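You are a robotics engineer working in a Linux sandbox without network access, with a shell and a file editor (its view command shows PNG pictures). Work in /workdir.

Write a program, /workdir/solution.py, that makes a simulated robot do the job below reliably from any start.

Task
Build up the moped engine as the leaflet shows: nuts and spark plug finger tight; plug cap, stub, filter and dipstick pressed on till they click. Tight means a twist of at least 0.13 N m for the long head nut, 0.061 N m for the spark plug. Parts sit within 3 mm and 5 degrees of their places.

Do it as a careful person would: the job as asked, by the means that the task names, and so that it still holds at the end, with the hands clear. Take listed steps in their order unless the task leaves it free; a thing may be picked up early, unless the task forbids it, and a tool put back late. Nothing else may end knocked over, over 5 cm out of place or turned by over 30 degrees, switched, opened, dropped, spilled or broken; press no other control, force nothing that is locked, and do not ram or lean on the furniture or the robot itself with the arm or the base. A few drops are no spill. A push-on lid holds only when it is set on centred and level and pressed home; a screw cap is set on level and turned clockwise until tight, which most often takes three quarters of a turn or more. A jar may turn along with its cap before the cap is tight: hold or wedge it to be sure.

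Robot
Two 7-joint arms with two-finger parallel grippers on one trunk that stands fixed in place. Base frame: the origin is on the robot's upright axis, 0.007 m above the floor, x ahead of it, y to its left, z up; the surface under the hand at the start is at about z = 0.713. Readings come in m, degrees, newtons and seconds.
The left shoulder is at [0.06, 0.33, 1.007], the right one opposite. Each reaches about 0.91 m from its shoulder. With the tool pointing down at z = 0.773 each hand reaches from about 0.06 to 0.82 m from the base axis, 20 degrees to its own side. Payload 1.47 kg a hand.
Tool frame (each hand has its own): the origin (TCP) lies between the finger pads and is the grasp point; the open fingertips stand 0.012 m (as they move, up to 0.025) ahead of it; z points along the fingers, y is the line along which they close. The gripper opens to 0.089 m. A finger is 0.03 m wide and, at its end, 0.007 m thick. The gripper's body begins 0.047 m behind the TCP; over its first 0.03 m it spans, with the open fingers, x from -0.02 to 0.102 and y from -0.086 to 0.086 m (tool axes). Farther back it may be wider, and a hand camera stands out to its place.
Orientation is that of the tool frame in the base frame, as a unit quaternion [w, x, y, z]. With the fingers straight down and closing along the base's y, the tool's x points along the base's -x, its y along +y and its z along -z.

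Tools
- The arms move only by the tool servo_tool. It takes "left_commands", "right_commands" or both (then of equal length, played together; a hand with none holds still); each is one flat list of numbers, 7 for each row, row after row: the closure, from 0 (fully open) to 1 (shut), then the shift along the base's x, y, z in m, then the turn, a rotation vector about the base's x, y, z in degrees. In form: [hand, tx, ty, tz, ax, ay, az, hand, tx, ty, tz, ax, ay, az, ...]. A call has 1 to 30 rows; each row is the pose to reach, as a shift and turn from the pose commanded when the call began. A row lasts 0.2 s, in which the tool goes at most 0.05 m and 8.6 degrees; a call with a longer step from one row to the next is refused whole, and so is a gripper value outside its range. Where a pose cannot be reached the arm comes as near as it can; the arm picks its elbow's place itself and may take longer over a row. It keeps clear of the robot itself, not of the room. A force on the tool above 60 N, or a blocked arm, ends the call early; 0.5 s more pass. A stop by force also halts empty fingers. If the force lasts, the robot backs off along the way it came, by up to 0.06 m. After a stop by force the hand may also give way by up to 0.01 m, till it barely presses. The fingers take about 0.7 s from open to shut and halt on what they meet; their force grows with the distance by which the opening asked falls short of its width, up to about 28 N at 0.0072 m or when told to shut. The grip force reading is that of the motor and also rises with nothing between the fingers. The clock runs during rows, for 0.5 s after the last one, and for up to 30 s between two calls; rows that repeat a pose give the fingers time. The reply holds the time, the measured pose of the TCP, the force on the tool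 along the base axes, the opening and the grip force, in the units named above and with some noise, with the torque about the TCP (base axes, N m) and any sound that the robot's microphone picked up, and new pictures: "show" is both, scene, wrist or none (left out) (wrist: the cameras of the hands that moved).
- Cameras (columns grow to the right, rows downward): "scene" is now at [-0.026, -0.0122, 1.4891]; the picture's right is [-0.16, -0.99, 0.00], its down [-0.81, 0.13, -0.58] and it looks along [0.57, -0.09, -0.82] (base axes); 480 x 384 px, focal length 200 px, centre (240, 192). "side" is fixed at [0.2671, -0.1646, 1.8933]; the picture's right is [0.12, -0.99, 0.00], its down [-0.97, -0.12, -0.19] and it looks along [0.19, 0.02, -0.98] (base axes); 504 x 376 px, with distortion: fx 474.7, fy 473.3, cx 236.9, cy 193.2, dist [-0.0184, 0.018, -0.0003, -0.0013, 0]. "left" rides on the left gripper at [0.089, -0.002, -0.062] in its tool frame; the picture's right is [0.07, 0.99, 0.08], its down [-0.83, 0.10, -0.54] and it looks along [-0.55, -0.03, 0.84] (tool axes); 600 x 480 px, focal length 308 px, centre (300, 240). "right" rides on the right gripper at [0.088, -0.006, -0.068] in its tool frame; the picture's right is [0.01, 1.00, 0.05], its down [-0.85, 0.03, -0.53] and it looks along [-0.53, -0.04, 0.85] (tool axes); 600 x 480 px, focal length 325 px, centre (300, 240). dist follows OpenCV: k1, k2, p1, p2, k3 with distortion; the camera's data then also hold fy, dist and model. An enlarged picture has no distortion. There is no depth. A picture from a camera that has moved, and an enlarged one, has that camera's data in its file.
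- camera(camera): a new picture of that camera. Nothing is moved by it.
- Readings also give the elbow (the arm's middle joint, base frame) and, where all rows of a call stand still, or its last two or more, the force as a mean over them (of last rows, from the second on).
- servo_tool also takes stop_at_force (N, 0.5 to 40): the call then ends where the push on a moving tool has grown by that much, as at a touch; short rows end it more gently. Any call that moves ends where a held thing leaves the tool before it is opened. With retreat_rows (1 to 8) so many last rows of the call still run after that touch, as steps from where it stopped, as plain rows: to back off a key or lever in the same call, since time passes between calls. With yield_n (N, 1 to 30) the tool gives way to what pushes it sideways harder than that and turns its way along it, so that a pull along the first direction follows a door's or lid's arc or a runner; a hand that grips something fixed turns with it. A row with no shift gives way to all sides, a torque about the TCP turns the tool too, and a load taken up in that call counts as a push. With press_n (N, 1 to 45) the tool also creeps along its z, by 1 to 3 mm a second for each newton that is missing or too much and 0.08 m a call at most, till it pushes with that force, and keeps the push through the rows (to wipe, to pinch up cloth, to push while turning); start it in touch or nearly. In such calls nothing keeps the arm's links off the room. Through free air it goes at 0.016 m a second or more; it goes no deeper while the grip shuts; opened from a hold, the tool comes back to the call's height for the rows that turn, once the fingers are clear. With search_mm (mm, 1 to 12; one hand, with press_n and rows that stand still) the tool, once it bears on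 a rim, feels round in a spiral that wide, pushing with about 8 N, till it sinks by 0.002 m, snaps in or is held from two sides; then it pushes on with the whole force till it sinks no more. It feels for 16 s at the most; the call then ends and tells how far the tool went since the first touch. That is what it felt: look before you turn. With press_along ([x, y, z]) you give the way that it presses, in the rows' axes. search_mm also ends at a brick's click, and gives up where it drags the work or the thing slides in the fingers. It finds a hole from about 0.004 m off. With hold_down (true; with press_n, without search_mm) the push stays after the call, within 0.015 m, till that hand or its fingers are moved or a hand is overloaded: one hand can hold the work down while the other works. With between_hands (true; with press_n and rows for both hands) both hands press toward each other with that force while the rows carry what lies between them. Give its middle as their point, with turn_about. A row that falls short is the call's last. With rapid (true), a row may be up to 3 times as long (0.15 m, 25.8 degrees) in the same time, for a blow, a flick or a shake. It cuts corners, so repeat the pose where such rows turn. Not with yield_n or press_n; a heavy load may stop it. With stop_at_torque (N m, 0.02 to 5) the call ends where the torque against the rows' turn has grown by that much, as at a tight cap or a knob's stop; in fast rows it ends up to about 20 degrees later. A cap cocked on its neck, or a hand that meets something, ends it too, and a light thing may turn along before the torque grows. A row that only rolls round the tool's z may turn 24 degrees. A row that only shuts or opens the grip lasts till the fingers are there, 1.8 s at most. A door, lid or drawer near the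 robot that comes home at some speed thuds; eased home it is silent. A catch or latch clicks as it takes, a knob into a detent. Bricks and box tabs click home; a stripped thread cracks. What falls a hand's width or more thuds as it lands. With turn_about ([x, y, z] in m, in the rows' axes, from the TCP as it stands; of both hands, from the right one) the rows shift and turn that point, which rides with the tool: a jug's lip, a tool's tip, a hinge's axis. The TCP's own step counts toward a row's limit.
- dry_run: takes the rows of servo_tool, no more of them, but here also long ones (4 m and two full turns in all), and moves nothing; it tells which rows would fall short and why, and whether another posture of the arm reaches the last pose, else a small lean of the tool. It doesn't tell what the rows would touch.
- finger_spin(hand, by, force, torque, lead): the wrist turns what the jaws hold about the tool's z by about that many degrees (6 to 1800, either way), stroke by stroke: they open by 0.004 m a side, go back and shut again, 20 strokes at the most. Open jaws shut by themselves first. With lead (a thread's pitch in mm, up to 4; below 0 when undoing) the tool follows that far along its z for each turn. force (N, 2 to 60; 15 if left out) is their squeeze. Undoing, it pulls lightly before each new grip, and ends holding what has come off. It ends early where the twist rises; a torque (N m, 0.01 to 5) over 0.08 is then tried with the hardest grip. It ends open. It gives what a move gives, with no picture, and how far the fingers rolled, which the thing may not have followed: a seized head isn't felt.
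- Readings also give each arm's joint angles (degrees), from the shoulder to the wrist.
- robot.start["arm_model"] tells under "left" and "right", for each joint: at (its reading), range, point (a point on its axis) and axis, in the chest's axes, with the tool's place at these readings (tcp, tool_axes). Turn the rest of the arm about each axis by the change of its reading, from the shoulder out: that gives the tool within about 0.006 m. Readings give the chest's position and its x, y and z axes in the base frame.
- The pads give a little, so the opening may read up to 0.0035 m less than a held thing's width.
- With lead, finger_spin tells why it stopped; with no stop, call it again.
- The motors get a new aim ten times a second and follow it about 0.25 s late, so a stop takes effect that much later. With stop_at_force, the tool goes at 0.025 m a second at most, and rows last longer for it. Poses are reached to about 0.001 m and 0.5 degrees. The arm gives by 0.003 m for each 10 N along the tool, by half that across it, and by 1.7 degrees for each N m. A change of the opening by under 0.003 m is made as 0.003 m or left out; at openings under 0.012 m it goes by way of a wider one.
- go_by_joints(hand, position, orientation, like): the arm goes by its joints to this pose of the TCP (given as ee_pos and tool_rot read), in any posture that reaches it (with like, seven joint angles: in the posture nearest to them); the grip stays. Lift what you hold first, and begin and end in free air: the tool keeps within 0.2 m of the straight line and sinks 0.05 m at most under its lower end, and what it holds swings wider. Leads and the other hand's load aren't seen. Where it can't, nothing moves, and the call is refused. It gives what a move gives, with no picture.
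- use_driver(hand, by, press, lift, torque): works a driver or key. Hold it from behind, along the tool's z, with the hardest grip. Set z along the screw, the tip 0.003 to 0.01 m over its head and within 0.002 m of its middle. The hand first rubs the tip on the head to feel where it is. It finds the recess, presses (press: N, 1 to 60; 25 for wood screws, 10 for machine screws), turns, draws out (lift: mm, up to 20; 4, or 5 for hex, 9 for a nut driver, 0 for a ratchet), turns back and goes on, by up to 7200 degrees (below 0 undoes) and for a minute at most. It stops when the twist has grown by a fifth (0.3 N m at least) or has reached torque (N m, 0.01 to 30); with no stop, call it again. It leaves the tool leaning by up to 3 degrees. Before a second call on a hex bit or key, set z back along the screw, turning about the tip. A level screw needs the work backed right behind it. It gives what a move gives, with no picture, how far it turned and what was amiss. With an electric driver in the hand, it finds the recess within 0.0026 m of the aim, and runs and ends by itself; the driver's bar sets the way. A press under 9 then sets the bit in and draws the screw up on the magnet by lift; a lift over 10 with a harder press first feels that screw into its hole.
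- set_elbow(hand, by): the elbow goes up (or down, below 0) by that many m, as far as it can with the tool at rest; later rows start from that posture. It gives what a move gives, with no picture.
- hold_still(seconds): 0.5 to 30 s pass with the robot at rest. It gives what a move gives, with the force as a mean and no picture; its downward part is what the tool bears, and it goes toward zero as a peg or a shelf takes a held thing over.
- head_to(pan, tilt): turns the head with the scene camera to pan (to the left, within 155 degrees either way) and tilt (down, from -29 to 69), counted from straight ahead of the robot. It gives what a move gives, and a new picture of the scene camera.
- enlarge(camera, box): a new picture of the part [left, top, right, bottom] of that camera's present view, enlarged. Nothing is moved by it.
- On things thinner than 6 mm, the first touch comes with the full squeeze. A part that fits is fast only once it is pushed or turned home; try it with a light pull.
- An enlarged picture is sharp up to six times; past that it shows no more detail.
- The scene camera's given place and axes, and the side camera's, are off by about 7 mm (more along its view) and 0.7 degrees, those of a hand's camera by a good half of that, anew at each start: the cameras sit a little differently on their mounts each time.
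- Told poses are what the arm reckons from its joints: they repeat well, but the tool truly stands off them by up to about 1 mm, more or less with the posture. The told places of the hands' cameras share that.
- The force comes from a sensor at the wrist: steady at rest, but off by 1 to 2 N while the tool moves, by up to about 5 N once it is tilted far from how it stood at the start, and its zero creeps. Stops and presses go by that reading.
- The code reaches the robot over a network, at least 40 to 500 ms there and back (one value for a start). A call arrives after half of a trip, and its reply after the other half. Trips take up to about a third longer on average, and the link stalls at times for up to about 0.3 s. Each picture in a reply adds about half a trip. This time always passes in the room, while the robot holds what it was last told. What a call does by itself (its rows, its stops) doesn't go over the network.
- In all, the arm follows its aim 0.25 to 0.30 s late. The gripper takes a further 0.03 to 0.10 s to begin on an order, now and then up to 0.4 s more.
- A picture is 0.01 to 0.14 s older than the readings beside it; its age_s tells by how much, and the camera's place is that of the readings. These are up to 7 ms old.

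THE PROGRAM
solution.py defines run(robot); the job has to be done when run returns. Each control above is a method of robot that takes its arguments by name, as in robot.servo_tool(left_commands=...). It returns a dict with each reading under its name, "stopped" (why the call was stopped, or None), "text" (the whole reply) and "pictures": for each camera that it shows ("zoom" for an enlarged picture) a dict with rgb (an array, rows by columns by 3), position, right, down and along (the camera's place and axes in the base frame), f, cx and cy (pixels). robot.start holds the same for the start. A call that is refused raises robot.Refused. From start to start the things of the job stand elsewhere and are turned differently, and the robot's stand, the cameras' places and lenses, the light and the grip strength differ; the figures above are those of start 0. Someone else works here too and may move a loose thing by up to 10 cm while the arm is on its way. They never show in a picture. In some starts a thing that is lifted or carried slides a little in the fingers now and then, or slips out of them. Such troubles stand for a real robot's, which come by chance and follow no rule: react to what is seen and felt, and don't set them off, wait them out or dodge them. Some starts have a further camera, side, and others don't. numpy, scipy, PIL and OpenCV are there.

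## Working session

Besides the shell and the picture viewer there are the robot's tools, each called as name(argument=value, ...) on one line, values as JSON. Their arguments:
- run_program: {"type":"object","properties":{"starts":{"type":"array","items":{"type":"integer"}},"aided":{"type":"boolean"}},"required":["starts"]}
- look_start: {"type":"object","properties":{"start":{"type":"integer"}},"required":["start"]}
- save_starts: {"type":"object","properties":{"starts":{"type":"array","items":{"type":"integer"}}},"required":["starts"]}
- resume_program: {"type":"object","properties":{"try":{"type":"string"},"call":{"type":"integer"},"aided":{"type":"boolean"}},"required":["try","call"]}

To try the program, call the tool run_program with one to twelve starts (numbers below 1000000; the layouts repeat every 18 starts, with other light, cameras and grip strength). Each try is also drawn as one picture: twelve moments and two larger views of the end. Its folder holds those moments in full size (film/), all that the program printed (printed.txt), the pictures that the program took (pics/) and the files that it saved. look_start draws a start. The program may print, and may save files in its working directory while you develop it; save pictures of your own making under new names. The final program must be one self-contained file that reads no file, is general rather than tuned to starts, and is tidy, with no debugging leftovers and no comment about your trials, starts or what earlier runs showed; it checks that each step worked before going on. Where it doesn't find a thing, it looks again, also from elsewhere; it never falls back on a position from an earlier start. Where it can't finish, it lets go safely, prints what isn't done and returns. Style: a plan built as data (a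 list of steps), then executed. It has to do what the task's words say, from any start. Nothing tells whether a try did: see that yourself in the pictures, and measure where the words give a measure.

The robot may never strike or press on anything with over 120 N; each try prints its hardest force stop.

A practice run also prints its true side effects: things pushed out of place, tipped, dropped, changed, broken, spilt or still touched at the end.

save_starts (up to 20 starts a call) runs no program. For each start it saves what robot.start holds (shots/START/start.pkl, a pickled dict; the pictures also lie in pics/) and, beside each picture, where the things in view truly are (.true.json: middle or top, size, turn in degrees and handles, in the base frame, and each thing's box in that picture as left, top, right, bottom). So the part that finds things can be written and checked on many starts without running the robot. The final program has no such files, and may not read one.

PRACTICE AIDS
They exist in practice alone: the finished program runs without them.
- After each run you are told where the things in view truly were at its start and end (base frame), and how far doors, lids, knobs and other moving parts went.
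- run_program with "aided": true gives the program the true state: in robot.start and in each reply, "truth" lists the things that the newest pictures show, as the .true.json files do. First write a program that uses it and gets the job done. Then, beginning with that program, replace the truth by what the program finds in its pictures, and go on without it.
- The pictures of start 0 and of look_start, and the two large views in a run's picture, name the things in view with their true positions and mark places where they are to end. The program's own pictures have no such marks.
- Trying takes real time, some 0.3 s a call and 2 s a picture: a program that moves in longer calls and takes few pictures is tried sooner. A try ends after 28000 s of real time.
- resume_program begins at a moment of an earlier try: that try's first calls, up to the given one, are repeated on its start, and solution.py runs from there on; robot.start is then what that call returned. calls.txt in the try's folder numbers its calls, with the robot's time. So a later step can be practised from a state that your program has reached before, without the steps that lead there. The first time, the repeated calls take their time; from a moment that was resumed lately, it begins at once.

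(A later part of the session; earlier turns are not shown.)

```bash
cd /workdir && wc -l src/*.py && cat src/10_geometry.py src/20_shapes.py src/30_views.py src/35_fitting.py
```

```text
   66 src/10_geometry.py
  117 src/20_shapes.py
  172 src/30_views.py
   96 src/35_fitting.py
   98 src/40_parts.py
  207 src/50_bench.py
  133 src/60_body.py
  220 src/70_arm.py
   30 src/80_plan.py
  266 src/90_job.py
 1405 total
import itertools
from collections import namedtuple
from functools import cached_property, lru_cache

import cv2
import numpy as np
from numpy.linalg import inv, norm
from scipy import ndimage
from scipy.optimize import least_squares
from scipy.sparse.csgraph import dijkstra
from scipy.spatial.transform import Rotation

MM = 0.001
X, Y, Z = np.eye(3)


class Trouble(Exception):
    """An action did not work out; the step that it belongs to may be tried again."""


# ---------------------------------------------------------------- poses (4 x 4 matrices)

def unit(v):
    v = np.asarray(v, float)
    return v / np.maximum(norm(v, axis=-1, keepdims=True), 1e-12)


def pose(axes=np.eye(3), origin=(0, 0, 0)):
    T = np.eye(4)
    T[:3, :3], T[:3, 3] = axes, origin
    return T


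def shift(*by):
    return pose(origin=np.ravel(by))


def turn(axis, degrees):
    return pose(Rotation.from_rotvec(unit(axis) * degrees, degrees=True).as_matrix())


def about(point, T):
    """The motion T, taken about a point instead of the origin."""
    return shift(point) @ T @ shift(-np.asarray(point))


def apply(T, points):
    return np.asarray(points) @ T[:3, :3].T + T[:3, 3]


def turn_between(A, B):
    """Rotation vector (degrees, base axes) that takes pose A's axes to pose B's."""
    return Rotation.from_matrix(B[..., :3, :3] @ np.swapaxes(A[..., :3, :3], -1, -2)).as_rotvec(degrees=True)


def angle(a, b):
    return np.degrees(np.arccos(np.clip(np.sum(unit(a) * unit(b), axis=-1), -1, 1)))


def heading(v):
    return np.degrees(np.arctan2(v[1], v[0]))


DOWN = turn(Y, 180)


# ---------------------------------------------------------------- shapes

def disc(radius, z, sides=32, at=(0, 0)):
    a = (np.arange(sides) + 0.5) * 2 * np.pi / sides
    return np.c_[at[0] + radius * np.cos(a), at[1] + radius * np.sin(a), np.full(sides, z)]


def slab(length, width, z, corner=0, at=(0, 0)):
    """Outline of a rectangle with rounded corners."""
    ring = disc(1, z, 20 if corner else 4)
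    ring[:, :2] = at + corner * ring[:, :2] + np.sign(ring[:, :2]) * (length / 2 - corner, width / 2 - corner)
    return ring


def lathe(*profile, sides=32, at=(0, 0)):
    """A solid is a stack of convex outlines; this one is turned from (radius, height) pairs."""
    return np.array([disc(r, z, sides, at) for r, z in profile])


def block(length, width, low, high, corner=0, at=(0, 0)):
    return np.array([slab(length, width, z, corner, at) for z in (low, high)])


def beyond_corner(a, b):
    return np.hypot(np.maximum(a, 0), np.maximum(b, 0)) + np.minimum(np.maximum(a, b), 0)


class Shape:
    """Solids whose edges show, bulk that only hides and blocks, and flat marks such as the mouths of holes."""

    def __init__(self, solids=(), bulk=(), marks=(), size=1.0):
        solids, bulk, marks = ([size * s for s in group] for group in (solids, bulk, marks))
        edges = [e for s in solids for e in self.solid_edges(s)] + [self.mark_edges(m) for m in marks]
        edges = np.concatenate([np.stack(e, -2).reshape(-1, 4, 3) for e in edges] + [np.zeros((0, 4, 3))])
        self.tail, self.head, self.one_side, self.other_side = edges.transpose(1, 0, 2)
        bend = angle(self.one_side, self.other_side)
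        self.is_mark = np.arange(len(edges)) >= len(edges) - sum(map(len, marks))
        self.is_crease = (bend > 38) | self.is_mark
        self.pieces = [s[i:i + 2] for s in solids + bulk for i in range(len(s) - 1)
                       if norm(s[i].mean(0) - s[i + 1].mean(0)) > 1e-5]
        self.corners = np.concatenate([p.reshape(-1, 3) for p in self.pieces])
        self.middle = (self.corners.min(0) + self.corners.max(0)) / 2
        self.radius = norm(self.corners - self.middle, axis=1).max()

    @staticmethod
    def faces(solid):
        """Outward normals of the bottom, of each band of sides, and of the top."""
        ahead = np.roll(solid, -1, 1) - solid
        up = np.broadcast_to(unit(np.cross(solid[0], ahead[0]).sum(0)), solid[:1].shape)
        return np.concatenate([-up, unit(np.cross(ahead[:-1], np.diff(solid, axis=0))), up])

    def solid_edges(self, solid):
        faces = self.faces(solid)
        return [(solid, np.roll(solid, -1, 1), faces[:-1], faces[1:]),
                (solid[:-1], solid[1:], np.roll(faces[1:-1], 1, 1), faces[1:-1])]

    def mark_edges(self, ring):
        up = self.faces(ring[None])[-1]
        return ring, np.roll(ring, -1, 0), up, up

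    @cached_property
    def planes(self):
        normals, offsets = [], []
        for piece in self.pieces:
            bottom, sides, top = self.faces(piece)
            normals.append(np.r_[bottom[:1], sides, top[:1]])
            offsets.append(np.sum(normals[-1] * np.r_[piece[0, :1], piece[0], piece[1, :1]], 1))
        return np.concatenate(normals), np.concatenate(offsets), np.cumsum([0] + [len(n) for n in normals[:-1]])

    @cached_property
    def boxes(self):
        """Each piece wrapped in a box with rounded corners: its centre, axes, half sizes and corner radius."""
        boxes = []
        for piece in self.pieces:
            across, up = unit(piece[0, 0] - piece[0, -1]), unit(piece[1].mean(0) - piece[0].mean(0))
            centre, axes = piece.mean((0, 1)), np.c_[np.cross(across, up), across, up]
            extent = abs((piece.reshape(-1, 3) - centre) @ axes)
            corner = (extent.max(0)[:2].sum() - extent[:, :2].sum(1).max()) / (2 - np.sqrt(2))
            boxes.append((centre, axes, extent.max(0), corner))
        return boxes

    def distance(self, points):
        least = np.full(len(points), np.inf)
        for centre, axes, half, corner in self.boxes:
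            x, y, z = (abs((points - centre) @ axes) - half).T
            least = np.minimum(least, beyond_corner(beyond_corner(x + corner, y + corner) - corner, z))
        return least

    def hides(self, points, eye, margin=-0.12 * MM):
        """Which of the points lie in or behind the shape, grown by the margin, as seen from the eye."""
        hidden = norm(np.cross(self.middle - eye, unit(points - eye)), axis=1) < self.radius + margin
        if not hidden.any():
            return hidden
        normals, offsets, firsts = self.planes
        outside = points[hidden] @ normals.T - offsets - margin
        rate = (eye - points[hidden]) @ normals.T
        crossing = -outside / np.where(abs(rate) < 1e-12, 1e-12, rate)
        enters = np.maximum.reduceat(np.where(rate < 0, crossing, 0), firsts, axis=1)
        leaves = np.minimum.reduceat(np.where(rate >= 0, crossing, 1), firsts, axis=1)
        hidden[hidden] = (np.maximum(enters, 0) < leaves).any(1)
        return hidden

    def contour(self, eye, count):
        """Evenly spread points on the edges that show from the eye: the points and their edges' directions."""
        sight = eye - self.tail
        one, other = np.sum(self.one_side * sight, 1) > 0, np.sum(self.other_side * sight, 1) > 0
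        span = self.head - self.tail
        length = norm(np.cross(span, unit(sight)), axis=1) * ((one != other) | (one & self.is_crease))
        length *= 1 + self.is_mark
        ends = np.cumsum(length + 1e-15)
        along = (np.arange(count) + 0.5) / count * ends[-1]
        edge = np.searchsorted(ends, along)
        points = self.head[edge] - span[edge] * ((ends[edge] - along) / (length[edge] + 1e-15))[:, None]
        seen = ~self.hides(points, eye)
        return points[seen], unit(span[edge[seen]])


# ---------------------------------------------------------------- pictures

def told_pose(picture):
    axes = np.array([picture["right"], picture["down"], picture["along"]]).T
    return pose(Rotation.from_matrix(axes).as_matrix(), picture["position"])


def sample(image, pixels):
    """Image values at (column, row) positions, whatever the layout of these."""
    flat = np.nan_to_num(pixels.reshape(-1, 2) - 0.5).clip(-9, 9999).astype(np.float32)
    padded = np.pad(flat, ((0, 1024 - len(flat) % 1024), (0, 0))).reshape(-1, 1024, 2)
    values = cv2.remap(image, padded, None, cv2.INTER_LINEAR, borderMode=cv2.BORDER_REPLICATE)
    return values.reshape(-1, *image.shape[2:])[:len(flat)].reshape(pixels.shape[:-1] + image.shape[2:])


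def edge_field(tones, grain=0.008):
    """Edge direction as a doubled angle, of length 1 on a clear edge and near 0 on plain ground."""
    du, dv = (cv2.Scharr(tones, cv2.CV_32F, *order, scale=1 / 32) for order in ((1, 0), (0, 1)))
    uu, vv, uv = (cv2.transform(product, np.ones((1, 3))) for product in (du * du, dv * dv, du * dv))
    power = uu + vv + max(9 * np.median((uu + vv)[::4, ::4]), grain ** 2)
    return np.dstack([(uu - vv) / power, 2 * uv / power])


class View:
    """A picture, its camera's pose, and the things that ride in front of that camera."""

    def __init__(self, picture, camera, screens=()):
        self.rgb, self.f, self.centre = picture["rgb"], picture["f"], np.array([picture["cx"], picture["cy"]])
        self.size = np.array(self.rgb.shape[1::-1])
        self.camera, self.screens, self.blurs, self.ground = camera, list(screens), {}, None

    @property
    def eye(self):
        return self.camera[:3, 3]

    @property
    def lens(self):
        """Takes an offset from the eye to homogeneous array indices."""
        return self.camera[:3, :3] @ [[self.f, 0, 0], [0, self.f, 0], [*self.centre - 0.5, 1]]

    def project(self, points):
        local = (points - self.eye) @ self.camera[:3, :3]
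        return self.centre + self.f * local[..., :2] / np.maximum(local[..., 2:], 1e-3)

    def rays(self, pixels):
        return unit(np.c_[(pixels - self.centre) / self.f, np.ones(len(pixels))]) @ self.camera[:3, :3].T

    def pixel_size(self, point):
        return max((point - self.eye) @ self.camera[:3, 2], 1e-3) / self.f

    def sees(self, points, screens=()):
        pixels = self.project(points)
        seen = ((pixels > 2) & (pixels < self.size - 2)).all(1)
        for group, margin in ((self.screens, 0.6 * MM), (screens, -0.4 * MM)):
            for thing in group:
                seen[seen] = ~thing.hides(points[seen], self.eye, margin)
        return seen

    def cover(self, things):
        """A picture that is 1 on these things and 0 elsewhere."""
        mask = np.zeros(self.rgb.shape[:2], np.uint8)
        for thing in things:
            for piece in thing.shape.pieces:
                corners = self.project(apply(thing.pose, piece.reshape(-1, 3))).clip(-9999, 9999)
                cv2.fillConvexPoly(mask, cv2.convexHull(corners.astype(np.int32)), 1)
        return mask

    def without_print(self, width):
        """This view with dark marks of up to that angular width wiped off bright ground."""
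        rgb = cv2.morphologyEx(self.rgb, cv2.MORPH_CLOSE, np.ones((int(width * self.f) | 1,) * 2))
        return View(dict(rgb=rgb, f=self.f, cx=self.centre[0], cy=self.centre[1]), self.camera, self.screens)

    def flatten(self, image, cells):
        """An image of this view, laid onto a flat grid of points."""
        rows, columns = np.array(cells.shape[:2]) - 1
        origin = cells[0, 0]
        frame = np.c_[(cells[0, -1] - origin) / columns, (cells[-1, 0] - origin) / rows, origin - self.eye]
        return cv2.warpPerspective(image, self.lens.T @ frame, (columns + 1, rows + 1),
                                   flags=cv2.INTER_LINEAR | cv2.WARP_INVERSE_MAP)

    @cached_property
    def smooth(self):
        return cv2.GaussianBlur(self.rgb.astype(np.float32), (0, 0), 0.8)

    @cached_property
    def grain(self):
        return max(1.0, 2 * np.median(norm(np.diff(self.smooth[::4], axis=1), axis=2)))

    @cached_property
    def tones(self):
        """Lightness and two colour differences, scaled so that an edge counts alike in light and shade."""
        red, green, blue = np.log(self.smooth + 40).transpose(2, 0, 1)
        return np.dstack([(red + green + blue) / 3, 1.3 * (red - green), (red + green) / 2 - blue])

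    @cached_property
    def edges(self):
        return edge_field(self.tones)

    def blurred_edges(self, pixels):
        level = round(2 * np.log2(np.clip(pixels, 0.5, 30)))
        if level not in self.blurs:
            self.blurs[level] = cv2.GaussianBlur(self.edges, (0, 0), 2 ** (level / 2))
        return self.blurs[level]


def track_features(views):
    """Spots that several views show: for each sighting its spot, its view and its ray in the camera."""
    sift = cv2.SIFT_create(1500, contrastThreshold=0.008, enable_precise_upscale=True)
    pixels, looks = [], []
    for view in views:
        keys, look = sift.detectAndCompute(cv2.cvtColor(view.rgb, cv2.COLOR_RGB2GRAY), None)
        at = np.array([k.pt for k in keys]) + 0.5
        clear = view.sees(view.eye + view.rays(at))
        pixels.append(at[clear])
        looks.append(np.sqrt(look[clear] / look[clear].sum(1, keepdims=True)))
    links = []
    for i, j in itertools.combinations(range(len(views)), 2):
        pairs = cv2.BFMatcher().knnMatch(looks[i], looks[j], k=2)
        a, b, doubt = np.array([(m.queryIdx, m.trainIdx, m.distance / (n.distance + 1e-9)) for m, n in pairs]).T
        a, b = a.astype(int), b.astype(int)
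        ray_a, ray_b, base = views[i].rays(pixels[i][a]), views[j].rays(pixels[j][b]), views[j].eye - views[i].eye
        across = np.cross(ray_a, ray_b)
        depths = [np.sum(np.cross(base, r) * across, 1) / (np.sum(across ** 2, 1) + 1e-9) for r in (ray_b, ray_a)]
        good = (doubt < 0.82) & (abs(unit(across) @ base) < 0.03) & (np.min(depths, 0) > 0.15)
        links += [(d, (i, m), (j, n)) for d, m, n in zip(doubt[good], a[good], b[good])]
    group = {}
    for _, a, b in sorted(links):
        one, other = group.get(a, (a,)), group.get(b, (b,))
        if not {v for v, _ in one} & {v for v, _ in other}:
            group.update(dict.fromkeys(one + other, one + other))
    rows = np.array([(spot, v, *(pixels[v][k] - views[v].centre) / views[v].f, 1)
                     for spot, sightings in enumerate(sorted(set(group.values()))) for v, k in sightings])
    return rows[:, 0].astype(int), rows[:, 1].astype(int), unit(rows[:, 2:])


def calibrate(views):
    """The correction to a hand camera's pose under which its views agree, and the spots that they show."""
    spot, index, ray = track_features(views)
    cameras = np.array([v.camera for v in views])
    spread = np.array([4 * MM, 4 * MM, 15 * MM, 0.01, 0.01, 0.01])

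    def correction(x):
        return pose(Rotation.from_rotvec(x[3:]).as_matrix(), x[:3])

    def meet(x, use):
        at = (cameras @ correction(x))[index]
        sight = np.einsum("nij,nj->ni", at[:, :3, :3], ray)
        across = (np.eye(3) - sight[:, :, None] * sight[:, None]) * (use + 1e-6)[:, None, None]
        firsts = np.flatnonzero(np.diff(spot, prepend=-1))
        spots = np.linalg.solve(np.add.reduceat(across, firsts) + 1e-15 * np.eye(3),
                                np.add.reduceat(across @ at[:, :3, 3:], firsts))[..., 0]
        return (unit(spots[spot] - at[:, :3, 3]) - sight) * views[0].f, spots

    def cost(x, use, soft):
        miss = meet(x, use)[0][use]
        return np.r_[(miss / np.sqrt(1 + np.sum(miss ** 2, 1, keepdims=True) / soft ** 2)).ravel(), 0.3 * x / spread]

    x = np.zeros(6)
    for soft in (8, 3, 1.2, 0.7):
        use = np.ones(len(spot), bool)
        for _ in range(4):
            miss = norm(meet(x, use)[0], axis=1) * use
            use &= (miss < 2 * soft) | (miss < ndimage.maximum(miss, spot, spot))
            use &= np.bincount(spot, use)[spot] > 1
        x = least_squares(cost, x, x_scale=spread, args=(use, soft), max_nfev=30).x
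    miss, spots = meet(x, use)
    sound = np.bincount(spot, use & (norm(miss, axis=1) < 0.7)) > 1
    if sound.sum() < 60:
        raise Trouble("the hand camera's pictures do not agree")
    return correction(x), spots[sound]


# ---------------------------------------------------------------- fitting shapes to pictures

Fit = namedtuple("Fit", "pose score growth")


def outline(shape, T, view, count, screens=()):
    """Points of a shape's edges that a view shows: in the base frame, in pixels, and the edges' normals there."""
    points, directions = shape.contour(apply(inv(T), view.eye), count)
    points, directions = apply(T, points), directions @ T[:3, :3].T
    seen = view.sees(points, screens)
    points, pixels = points[seen], view.project(points[seen])
    along = unit(view.project(points + 0.1 * MM * directions[seen]) - pixels)
    return points, pixels, along[:, ::-1] * (1, -1)


def nearest_edges(view, pixels, normals, reach):
    """How far along each normal the picture has an edge (pixels), and how clear that edge is (0 to 1)."""
    step = max(0.6, reach / 12)
    offsets = np.arange(-np.ceil(reach / step) - 2, np.ceil(reach / step) + 3) * step
    across = pixels[:, None] + offsets[:, None] * normals[:, None]
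    aside = np.linspace(-3, 3, 5)[:, None, None, None] * (normals[:, None, ::-1] * (1, -1))
    profile = sample(view.smooth, across + aside).mean(0)
    slope = norm(profile[:, 2:] - profile[:, :-2], axis=2) / (2 * step)
    before, here, after = slope[:, :-2], slope[:, 1:-1], slope[:, 2:]
    clarity = here ** 2 / (here ** 2 + view.grain ** 2)
    merit = clarity * here ** 0.4 * np.exp(-1.5 * (offsets[2:-2] / reach) ** 2) * ((here >= before) & (here > after))
    best = np.arange(len(pixels)), merit.argmax(1)
    vertex = (after - before)[best] / np.maximum(2 * (2 * here - before - after)[best], 1e-9)
    return offsets[2:-2][best[1]] + step * vertex.clip(-1, 1), clarity[best] * (merit[best] > 0)


def doubled(normals):
    return np.c_[normals[:, 0] ** 2 - normals[:, 1] ** 2, 2 * normals[:, 0] * normals[:, 1]]


def agreement(view, pixels, normals):
    """For each point, how well the picture's edges run the way that the normals ask (-1 to 1)."""
    return np.sum(sample(view.edges, pixels) * doubled(normals), 1)


def likeness(shape, T, views, screens=()):
    """The share of a shape's edges that the views bear out; little counts if most of it is hidden."""
    values = np.concatenate([agreement(v, *outline(shape, T, v, 300, screens)[1:]) for v in views])
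    return values.sum() / max(len(values), 50 * len(views))


def refine(shape, T, views, slack, reach=2.5 * MM, screens=(), axes=np.eye(3), growth=0.0, count=300):
    """Moves a shape onto the pictures' edges. Slack is how far it may shift (mm) and turn (degrees) by the axes."""
    spread = np.r_[np.multiply(slack[:3], MM), np.radians(slack[3:]), growth]
    moved, size = np.zeros(7), 1.0
    for window in np.r_[reach, np.geomspace(reach, 0.45 * MM, 6), 0.45 * MM]:
        centre, rows, misses = apply(T, shape.middle), [np.eye(7)], [-moved]
        for view in views:
            points, pixels, normals = outline(shape, T, view, count, screens)
            if len(points) < 3:
                continue
            span = max(window / view.pixel_size(centre), 1.8)
            miss, clarity = nearest_edges(view, pixels, normals, span)
            motions = [*axes.T[:, None], *np.cross(axes.T[:, None], points - centre), points - T[:3, 3]]
            rates = np.array([np.sum((view.project(points + 1e-5 * m) - pixels) * normals, 1) / 1e-5 for m in motions])
            noise = np.hypot(0.8, 0.25 * MM / view.pixel_size(centre))
            weight = np.sqrt(clarity / (1 + (3 * miss / span) ** 2)) / noise
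            rows.append(rates.T * spread * weight[:, None])
            misses.append(miss * weight)
        step = np.linalg.lstsq(np.concatenate(rows), np.concatenate(misses), rcond=None)[0]
        moved += step
        step = step * spread
        size *= 1 + step[6]
        change = pose(Rotation.from_rotvec(axes @ step[3:6]).as_matrix(), axes @ step[:3])
        T = about(centre, change) @ T @ pose(np.eye(3) * (1 + step[6]))
    return Fit(pose(T[:3, :3] / size, T[:3, 3]), likeness(shape, T, views, screens), size)


def search(shape, poses, offsets, views, blur, screens=(), count=90):
    """Tries each pose at each offset; returns the poses at their best offsets as fits, the likeliest first."""
    scores, counted = np.zeros((len(poses), len(offsets))), np.zeros(len(poses))
    for view in views:
        field = view.blurred_edges(blur / view.pixel_size(poses[0][:3, 3]))
        lens = view.lens
        moves = (offsets @ lens).T.astype(np.float32)
        for k, T in enumerate(poses):
            points, _, normals = outline(shape, T, view, count, screens)
            if len(points):
                u, v, w = (m[:, None] + p for m, p in zip(moves, ((points - view.eye) @ lens).T.astype(np.float32)))
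                found = cv2.remap(field, u / w, v / w, cv2.INTER_NEAREST).reshape(len(offsets), -1)
                scores[k] += found @ doubled(normals).ravel().astype(np.float32)
                counted[k] += len(points)
    scores /= np.maximum(counted, 0.2 * count * len(views))[:, None]
    return [Fit(shift(offsets[scores[k].argmax()]) @ poses[k], scores[k].max(), 1) for k in np.argsort(-scores.max(1))]


def grid(reach, step, axes=(X, Y)):
    line = np.arange(-round(reach / step), round(reach / step) + 1) * step
    return np.array(list(itertools.product(line, repeat=len(axes)))) @ np.array(axes)
```

```bash
cd /workdir && cat src/40_parts.py src/50_bench.py
```

```text
# ---------------------------------------------------------------- the kit (mm, at its nominal size)

STUDS = [(-24, -22), (24, 22), (-24, 22), (24, -22)]
STUD_TOP, DECK, CASE_TOP = 208, 100, 90
INTAKE, OIL_HOLE = (86, 0), (140, 0)


def holes(bore, radius, z):
    return [disc(bore, z, 48)] + [disc(radius, z, at=stud) for stud in STUDS]


ENGINE = dict(
    solids=[block(235.5, 140.3, 0, 4, at=(57.5, 0)), block(122, 65.3, 89, CASE_TOP, at=(95, 0)),
            block(68.4, 61.5, 85, 99), lathe((17.8, DECK), (17.8, 142.4), (17.2, 143.4)),
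            *(lathe((2.7, DECK), (2.7, 192), (3, 192), (3, 206.4), (2, STUD_TOP), sides=16, at=s) for s in STUDS)],
    bulk=[block(202, 63, 4, 89, at=(61, 0)),
          apply(shift(0, 0, 50) @ turn(X, 90), lathe((38, -52), (38, 53), (33, 58)))],
    marks=[disc(11.9, CASE_TOP, at=INTAKE), disc(4.3, CASE_TOP, at=OIL_HOLE),
           *(disc(4.9, 6, 16, (x, y)) for x in (-48, 163.2) for y in (-58, 58))])

# hue: None for bare metal; period: the turn (degrees) after which it looks alike, 0 if it is round;
# ring: radius and height of the round edge that gives it away when it stands; face: those of a circle of its hue;
# rests: the ways it may be found, as its tilt and the height of what it rests on.
Kind = namedtuple("Kind", "name hue period ring face rests drawing")

BASE_GASKET = Kind("base gasket", 175, 180, (20, 1.5), (24, 1.5), [(0, 16), (0, 0)], dict(
    solids=[block(68.1, 58.1, 0, 1.5, 5.3)], marks=holes(20, 4, 1.5)))
HEAD_GASKET = Kind("copper head gasket", 43, 180, (20, 1.5), (24, 1.5), [(0, 16), (0, 0)], dict(
    solids=[block(64.1, 58.1, 0, 1.5, 5.3)], marks=holes(20, 4, 1.5)))
BARREL = Kind("cylinder barrel", None, 180, (19.6, 66), (25, 66), [(0, 0)], dict(
    solids=[block(96.2, 60.1, 61, 62.9, 11.6)], bulk=[block(62, 60, 0, 66, 5.4), block(95, 59.5, 10, 61, 12)],
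    marks=[*holes(19.6, 3.9, 66), slab(62.2, 60.1, 66, 5.4)]))
HEAD = Kind("cylinder head", None, 180, (7, 21), (14, 21), [(0, 0)], dict(
    solids=[block(2.3, w, 8, 32, at=(s * x, 0)) for s in (-1, 1) for x, w in ((36.5, 55), (41.5, 51), (46.5, 45.4))],
    bulk=[block(66, 60, 0, 21, 6), block(95.4, 60, 2, 5, 10)],
    marks=[*holes(7, 3.7, 21), slab(66.1, 60.1, 21, 6), slab(95.6, 60.1, 5, 10)]))
WASHER = Kind("washer", 62, 0, (7.65, 4), (6, 4), [(0, 16), (0, 0)], dict(
    solids=[lathe((7.65, 0), (7.65, 4))], marks=[disc(4.1, 4)]))
NUT = Kind("head nut", None, 60, (6.8, 22), (2, 13), [(90, 0), (0, 0)], dict(
    solids=[lathe((7.5, 0), (7.5, 22.1), sides=6), lathe((6.15, 22.1), (6.15, 23.9), (3.5, 26.5))],
    marks=[disc(3.3, 0)[::-1]]))
PLUG = Kind("spark plug", None, 0, (6, 59), (2, 42), [(95, 0), (0, 0), (0, 6)], dict(
    solids=[lathe((5.6, 0), (6.5, 1), (6.5, 13), (9.5, 13), (9.5, 16)), lathe((6, 24), (6, 59), (2.7, 59), (2.7, 66))],
    bulk=[lathe((10, 16), (10, 24))]))
CAP = Kind("plug cap", 20, 0, (7, 43), (4, 22), [(90, 0), (0, 0)], dict(
    solids=[lathe((10.2, 0), (10.2, 29.8), (7.5, 34), (7.5, 41.8), (6, 44))], marks=[disc(8, 0)[::-1]]))
DIPSTICK = Kind("dipstick", 238, 0, (10, 48), (4, 40), [(90, 0), (0, 6)], dict(
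    solids=[lathe((2.4, 0), (3.45, 2), (3.45, 18.6), (4.75, 21.9), (4.75, 30), (10.6, 30), (10.6, 47.2), (9, 49))]))
STUB = Kind("intake stub", None, 0, (6.9, 29), (14, 19), [(0, 0), (0, 6)], dict(
    solids=[lathe((11.5, 0), (11.5, 9.6), (18, 9.6), (18, 19.4), (9.9, 19.4), (9.9, 25), (8.8, 29))],
    marks=[disc(6.9, 29)]))
FILTER = Kind("air filter", None, 0, (21.9, 46), (10, 46), [(0, 0)], dict(
    solids=[lathe((14, 0), (14, 15.4), (21.9, 15.4), (21.9, 46))]))

DRILLED_BLOCK = Kind("drilled block", 47, 180, None, (10, 17), [(0, 0), (90, 0)], dict(solids=[block(40, 115, 0, 17)]))
CUBE = Kind("wooden cube", 47, 90, None, (13, 36), [(0, 0)], dict(solids=[block(35.5, 35.5, 0, 35.5)]))
PEG_BOARD = Kind("peg board", 47, 180, None, (9, 16), [(0, 0)], dict(solids=[block(32, 180, 0, 16)]))
GASKET_REST = Kind("gasket rest", 47, 180, None, (12, 15), [(0, 0)], dict(solids=[block(40, 190, 0, 15)]))

# What is on the bench, and how many of each; the plainer to see, the earlier it is looked for.
KIT = [(BARREL, 1), (BASE_GASKET, 1), (HEAD_GASKET, 1), (HEAD, 1), (FILTER, 1), (PEG_BOARD, 1), (DRILLED_BLOCK, 1),
       (CUBE, 1), (WASHER, 4), (CAP, 1), (DIPSTICK, 1), (PLUG, 1), (STUB, 1), (NUT, 4)]

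LEAFLET = dict(solids=[apply(turn(Y, 25), block(3, 420, 0, 310))], bulk=[block(190, 420, 0, 3, at=(95, 0))])
TABLE = dict(bulk=[block(700, 1200, -30, 0)], marks=[slab(700, 1200, 0)])
WALLS = dict(bulk=[block(3000, 1000, -1000, 2000, at=(0, 1095)), block(1000, 3000, -1000, 2000, at=(845, 0))])
STAND = dict(bulk=[block(400, 960, 0, 745, at=(-40, 0)), lathe((35, 0), (35, 1550), at=(-60, 0)),
                   *(lathe((62, 700), (62, 900), at=(60, y)) for y in (-330, 330))])


class Thing:
    """Something in the room: its shape and where it was last seen. A part has a kind, too."""

    def __init__(self, shape, at, kind=None):
        self.shape, self.pose, self.kind = shape, at, kind

    @property
    def middle(self):
        return apply(self.pose, self.shape.middle)

    @property
    def top(self):
        return apply(self.pose, self.shape.corners)[:, 2].max()

    def distance(self, points):
        return self.shape.distance(apply(inv(self.pose), points))

    def hides(self, points, eye, margin):
        back = inv(self.pose)
        return self.shape.hides(apply(back, points), apply(back, eye), margin)


def resting(shape, tilt):
    """The pose of a shape that rests, so tilted, with its middle over the origin."""
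    T = turn(Y, tilt) @ shift(-shape.middle)
    return shift(-Z * apply(T, shape.corners)[:, 2].min()) @ T


# ---------------------------------------------------------------- finding things on the bench

def best(fits):
    return max(fits, key=lambda fit: fit.score)


def clearest(views, points, screens, count):
    """The views that show most of the points, and largest."""
    shares = [v.sees(points, screens).mean() ** 2 / v.pixel_size(points.mean(0)) for v in views]
    return [views[k] for k in np.argsort(shares)[::-1][:count] if shares[k] > 0]


def tinted(tones, hue, width=24):
    """Where tones are of that hue (degrees), or without colour if there is none."""
    chroma = tones[..., 1] + 1j * tones[..., 2]
    if hue is None:
        return abs(chroma) < 0.17
    return (abs(chroma) > 0.14) & (abs(np.angle(chroma / np.exp(1j * np.radians(hue)), deg=True)) < width)


class Bench:
    """The table and what is known to stand on it."""

    def __init__(self):
        self.table = self.walls = self.engine = self.leaflet = self.size = None
        self.parts, self.unexplored, self.shapes = [], [], {}
        self.stand = Thing(Shape(**STAND, size=MM), np.eye(4))

    def find_table(self, overview, views=()):
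        """Finds the table, which has a wall at its back and one at its left."""
        top = Shape(**TABLE, size=MM)
        poses = [shift(0.62, 0, self.height if self.engine else 0.72) @ turn(Z, y) for y in np.arange(-18, 19, 1.5)]
        fit = search(top, poses, grid(0.28, 0.01), [overview], 8 * MM, count=200)[0]
        fit = refine(top, fit.pose, [overview, *views], (20, 20, 0 if self.engine else 8, 0, 0, 3), 25 * MM,
                     self.things(), count=900)
        if fit.score < 0.2:
            raise Trouble("the table is not in view")
        self.table, self.walls = Thing(top, fit.pose), Thing(Shape(**WALLS, size=MM), fit.pose)

    @property
    def height(self):
        return self.table.pose[2, 3]

    def things(self, *but):
        return [t for t in (self.engine, self.leaflet, *self.parts) if t and t not in but]

    def all_of(self, *kinds):
        return [part for part in self.parts if part.kind.name in [kind.name for kind in kinds]]

    def crowding(self, group, but=()):
        """For each of the balls, the share of its room that something takes: 0 if none, from 1 on in touch."""
        flat = group.reshape(-1, 5)
        reach, gaps = flat[:, 3] + flat[:, 4], flat[:, 4].copy()
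        for thing in [self.table, self.walls, self.stand, *self.unexplored, *self.things(*but)]:
            near = np.flatnonzero(norm(flat[:, :3] - thing.middle, axis=1) < thing.shape.radius + reach)
            gaps[near] = np.minimum(gaps[near], thing.distance(flat[near, :3]) - flat[near, 3])
        return (1 - gaps / flat[:, 4]).reshape(group.shape[:-1])

    def cells(self, step):
        """A grid over the table's top."""
        x, y, _ = self.table.shape.corners.max(0)
        return apply(self.table.pose, np.mgrid[-x:x:step, -y:y:step, :1][..., 0].transpose(1, 2, 0))

    def tones(self, view):
        """A view's tones, counted from those of the bare table."""
        if view.ground is None:
            cells = self.cells(0.015).reshape(-1, 3)
            bare = view.project(cells[view.sees(cells, [self.engine, self.leaflet])])
            view.ground = np.median(sample(view.tones, bare) if len(bare) > 9 else view.tones[0], 0)
        return view.tones - view.ground

    def find_engine(self, views, spots):
        """Finds the engine, and by it the table's height and the size of the kit."""
        levels = self.height + np.arange(-30, 30) * MM
        over = spots[:, 2] - levels[:, None]
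        level = levels[np.argmax(np.sum(abs(over) < 2.5 * MM, 1) - np.sum(abs(over + 15 * MM) < 11 * MM, 1))]
        found = []
        for size, tile in itertools.product((0.965, 1.03), grid(0.16, 0.16)):
            centre = np.r_[apply(self.table.pose, tile)[:2], level]
            poses = [shift(centre) @ turn(Z, heading(self.table.pose[:, 0]) + yaw) for yaw in range(-110, -69, 5)]
            near = clearest(views, centre + grid(0.1, 0.05) + 0.08 * Z, (), 4)
            if near:
                found.append((search(Shape(**ENGINE, size=size * MM), poses, grid(0.08, 0.005), near, 2.5 * MM,
                                     count=150)[0], size))
        fits = []
        for fit, size in sorted(found, key=lambda f: -f[0].score)[:3]:
            near = clearest(views, apply(fit.pose, Shape(**ENGINE, size=MM).corners[::9]), (), 8)
            for reach in (6 * MM, 4 * MM, 2.5 * MM):
                fit = refine(Shape(**ENGINE, size=size * MM), fit.pose, near, (5, 5, 4, 0, 0, 3), reach, growth=0.03,
                             count=600)
                size *= fit.growth
            fits.append(fit._replace(growth=size))
        fit = best(fits)
        if fit.score < 0.35:
            raise Trouble("the engine is not in view")
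        self.size = fit.growth * MM
        self.engine = Thing(Shape(**ENGINE, size=self.size), fit.pose)
        self.table.pose = shift(Z * (fit.pose[2, 3] - self.height)) @ self.table.pose

    def find_leaflet(self, overview, views):
        plain = [overview.without_print(0.03)] + [view.without_print(0.08) for view in views]
        poses = [shift(0.78, 0, self.height) @ turn(Z, yaw) for yaw in range(-20, 21, 2)]
        fits = []
        for size in np.arange(0.9, 1.12, 0.04) * MM:
            shape = Shape(**LEAFLET, size=size)
            fit = search(shape, poses, grid(0.3, 0.01), plain[:1], 7 * MM, count=200)[0]
            near = plain[:1] + clearest(plain[1:], apply(fit.pose, grid(0.22, 0.02, [Y])), [self.engine], 6)
            fit = search(shape, [fit.pose @ turn(Z, yaw) for yaw in range(-4, 5, 2)], grid(0.05, 0.004), near, 4 * MM,
                         [self.engine], 200)[0]
            fit = refine(shape, fit.pose, near, (15, 15, 0, 0, 1, 3), 12 * MM, [self.engine], growth=0.02)
            fits.append(fit._replace(growth=size * fit.growth))
        self.leaflet = Thing(Shape(**LEAFLET, size=best(fits).growth), best(fits).pose)

    def shape(self, kind):
        if kind.name not in self.shapes:
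            self.shapes[kind.name] = Shape(**kind.drawing, size=self.size)
        return self.shapes[kind.name]

    def mosaic(self, views, cells, screens):
        """The mean of the tones that the views show at the cells, leaving out the screens."""
        total, weights = 0, 0.1
        for view in views:
            free = cv2.distanceTransform(np.pad(1 - view.cover(view.screens + screens), 1), cv2.DIST_L2, 3)
            weight = view.flatten((free[1:-1, 1:-1] - 2).clip(0, 15) / 15, cells)
            weight *= (cells - view.eye) @ view.camera[:3, 2] > 0
            total, weights = total + view.flatten(self.tones(view), cells) * weight[..., None], weights + weight
        return total / weights[..., None]

    def hints(self, kind, tilt, support, views, screens):
        """Places that suggest such a thing, the best first: by its ring if it stands, else as a patch."""
        shape, step = self.shape(kind), 1.5 * MM
        ringed = kind.ring and not tilt
        z = self.size * kind.ring[1] if ringed else apply(resting(shape, tilt), shape.middle)[2]
        cells = self.cells(step) + Z * (support * MM + z)
        tones = self.mosaic(views, cells, screens)
        if ringed:
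            v, u = np.mgrid[-20:21, -20:21]
            ring = np.exp(-(np.hypot(u, v) - self.size * kind.ring[0] / step) ** 2 + 2j * np.arctan2(v, u))
            field = edge_field(tones, 0.06) / abs(ring).sum()
            lure = cv2.filter2D(field[..., 0], -1, ring.real) + cv2.filter2D(field[..., 1], -1, ring.imag)
        else:
            lure = tinted(tones, kind.hue).astype(np.float32)
            if kind.hue is None:
                brush = cv2.getStructuringElement(cv2.MORPH_ELLIPSE, (15, 15))
                lure = cv2.morphologyEx(tones[..., 0], cv2.MORPH_TOPHAT, brush) * (0.3 + 0.7 * lure)
            lure = cv2.GaussianBlur(lure, (0, 0), (0.25 if kind.ring else 0.45) * shape.radius / step)
        for thing in screens:
            margin = 12 * MM if thing is self.leaflet else 3 * MM
            near = norm(cells - thing.middle, axis=2) < thing.shape.radius + margin
            lure[near] *= thing.distance(cells[near]) > margin
        peaks = (lure == ndimage.maximum_filter(lure, int(min(1.6 * shape.radius, 0.05) / step))) & (lure > 0.015)
        peaks[:4] = peaks[-50:] = peaks[:, :8] = peaks[:, -16:] = False
        return cells[peaks][np.argsort(-lure[peaks])]

    def by_colour(self, kind, fit, views, screens):
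        """The fit, marked down if little of the thing's face has the colour that it should have."""
        face = apply(fit.pose, self.size * disc(*kind.face, 12))
        tones = np.concatenate([sample(self.tones(v), v.project(face[v.sees(face, screens)])) for v in views])
        lit = tones[:, 0] + 0.6 * norm(tones[:, 1:], axis=1) > -0.25
        return fit._replace(score=fit.score * min(1, 2 * np.sum(lit & tinted(tones, kind.hue)) / max(len(tones), 1)))

    def recognise(self, kind, place, views, rests, reach, screens):
        """The best fit of such a thing that rests within reach of a place."""
        shape, fits = self.shape(kind), []
        step = np.clip(shape.radius / 25, 1.2 * MM, 2.4 * MM)
        for tilt, support in rests:
            yaws = np.arange(0, 360 if tilt % 180 else kind.period + 1e-3, 6 if shape.radius > 0.03 else 12)
            poses = [shift(*place[:2], self.height + support * MM) @ turn(Z, y) @ resting(shape, tilt) for y in yaws]
            fits += search(shape, poses, grid(reach, step), views[:4], 0.7 * step, screens, 70)[:4]
        window, growth = (2.5 * MM, 0) if kind.ring else (8 * MM, 0.05)
        fits = [refine(shape, fit.pose, views, (3, 3, 1, 0, 0, 8), window, screens, growth=growth, count=120)
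                for fit in sorted(fits, key=lambda fit: -fit.score)[:4]]
        return best(self.by_colour(kind, fit, views, screens) for fit in fits)

    def find(self, kind, views, count):
        """Fits of things of that kind, other than the known ones, the likeliest first."""
        shape, fits = self.shape(kind), []
        for tilt, support in kind.rests:
            if sum(fit.score > 0.4 for fit in fits) >= count:
                break
            screens = self.things(*self.all_of(PEG_BOARD, GASKET_REST)) if support > 10 else self.things()
            reach = 4 * MM if kind.ring and not tilt else min(shape.radius / 2, 25 * MM)
            for place in self.hints(kind, tilt, support, views, screens)[:2 * count + (3 if kind.hue else 7)]:
                near = clearest(views, place + grid(shape.radius, shape.radius), screens, 6)
                if near:
                    fit = self.recognise(kind, place, near, [(tilt, support)], reach, screens)
                    if all(t.distance(apply(fit.pose, [Z * kind.face[1] * self.size]))[0] > 2 * MM for t in screens):
                        fits.append(fit)
        apart = []
        for fit in sorted(fits, key=lambda fit: -fit.score):
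            if all(shape.distance(apply(inv(other.pose) @ fit.pose, [shape.middle]))[0] > 4 * MM for other in apart):
                apart.append(fit)
        return apart

    def find_kit(self, views):
        """Adds whatever the views show of the things that are not yet known."""
        for kind, count in KIT:
            missing = count - len(self.all_of(kind))
            for fit in self.find(kind, views, missing)[:missing]:
                if fit.score > 0.24:
                    self.parts.append(Thing(Shape(**kind.drawing, size=self.size * fit.growth), fit.pose, kind))
        gaskets = [g.middle for g in self.all_of(BASE_GASKET, HEAD_GASKET) if 0.01 < g.top - self.height < 0.025]
        if len(gaskets) == 2 and not self.all_of(GASKET_REST):
            at = shift(*np.mean(gaskets, 0)[:2], self.height) @ turn(Z, heading(gaskets[0] - gaskets[1]) + 90)
            self.parts.append(Thing(Shape(**GASKET_REST.drawing, size=MM), at, GASKET_REST))
```

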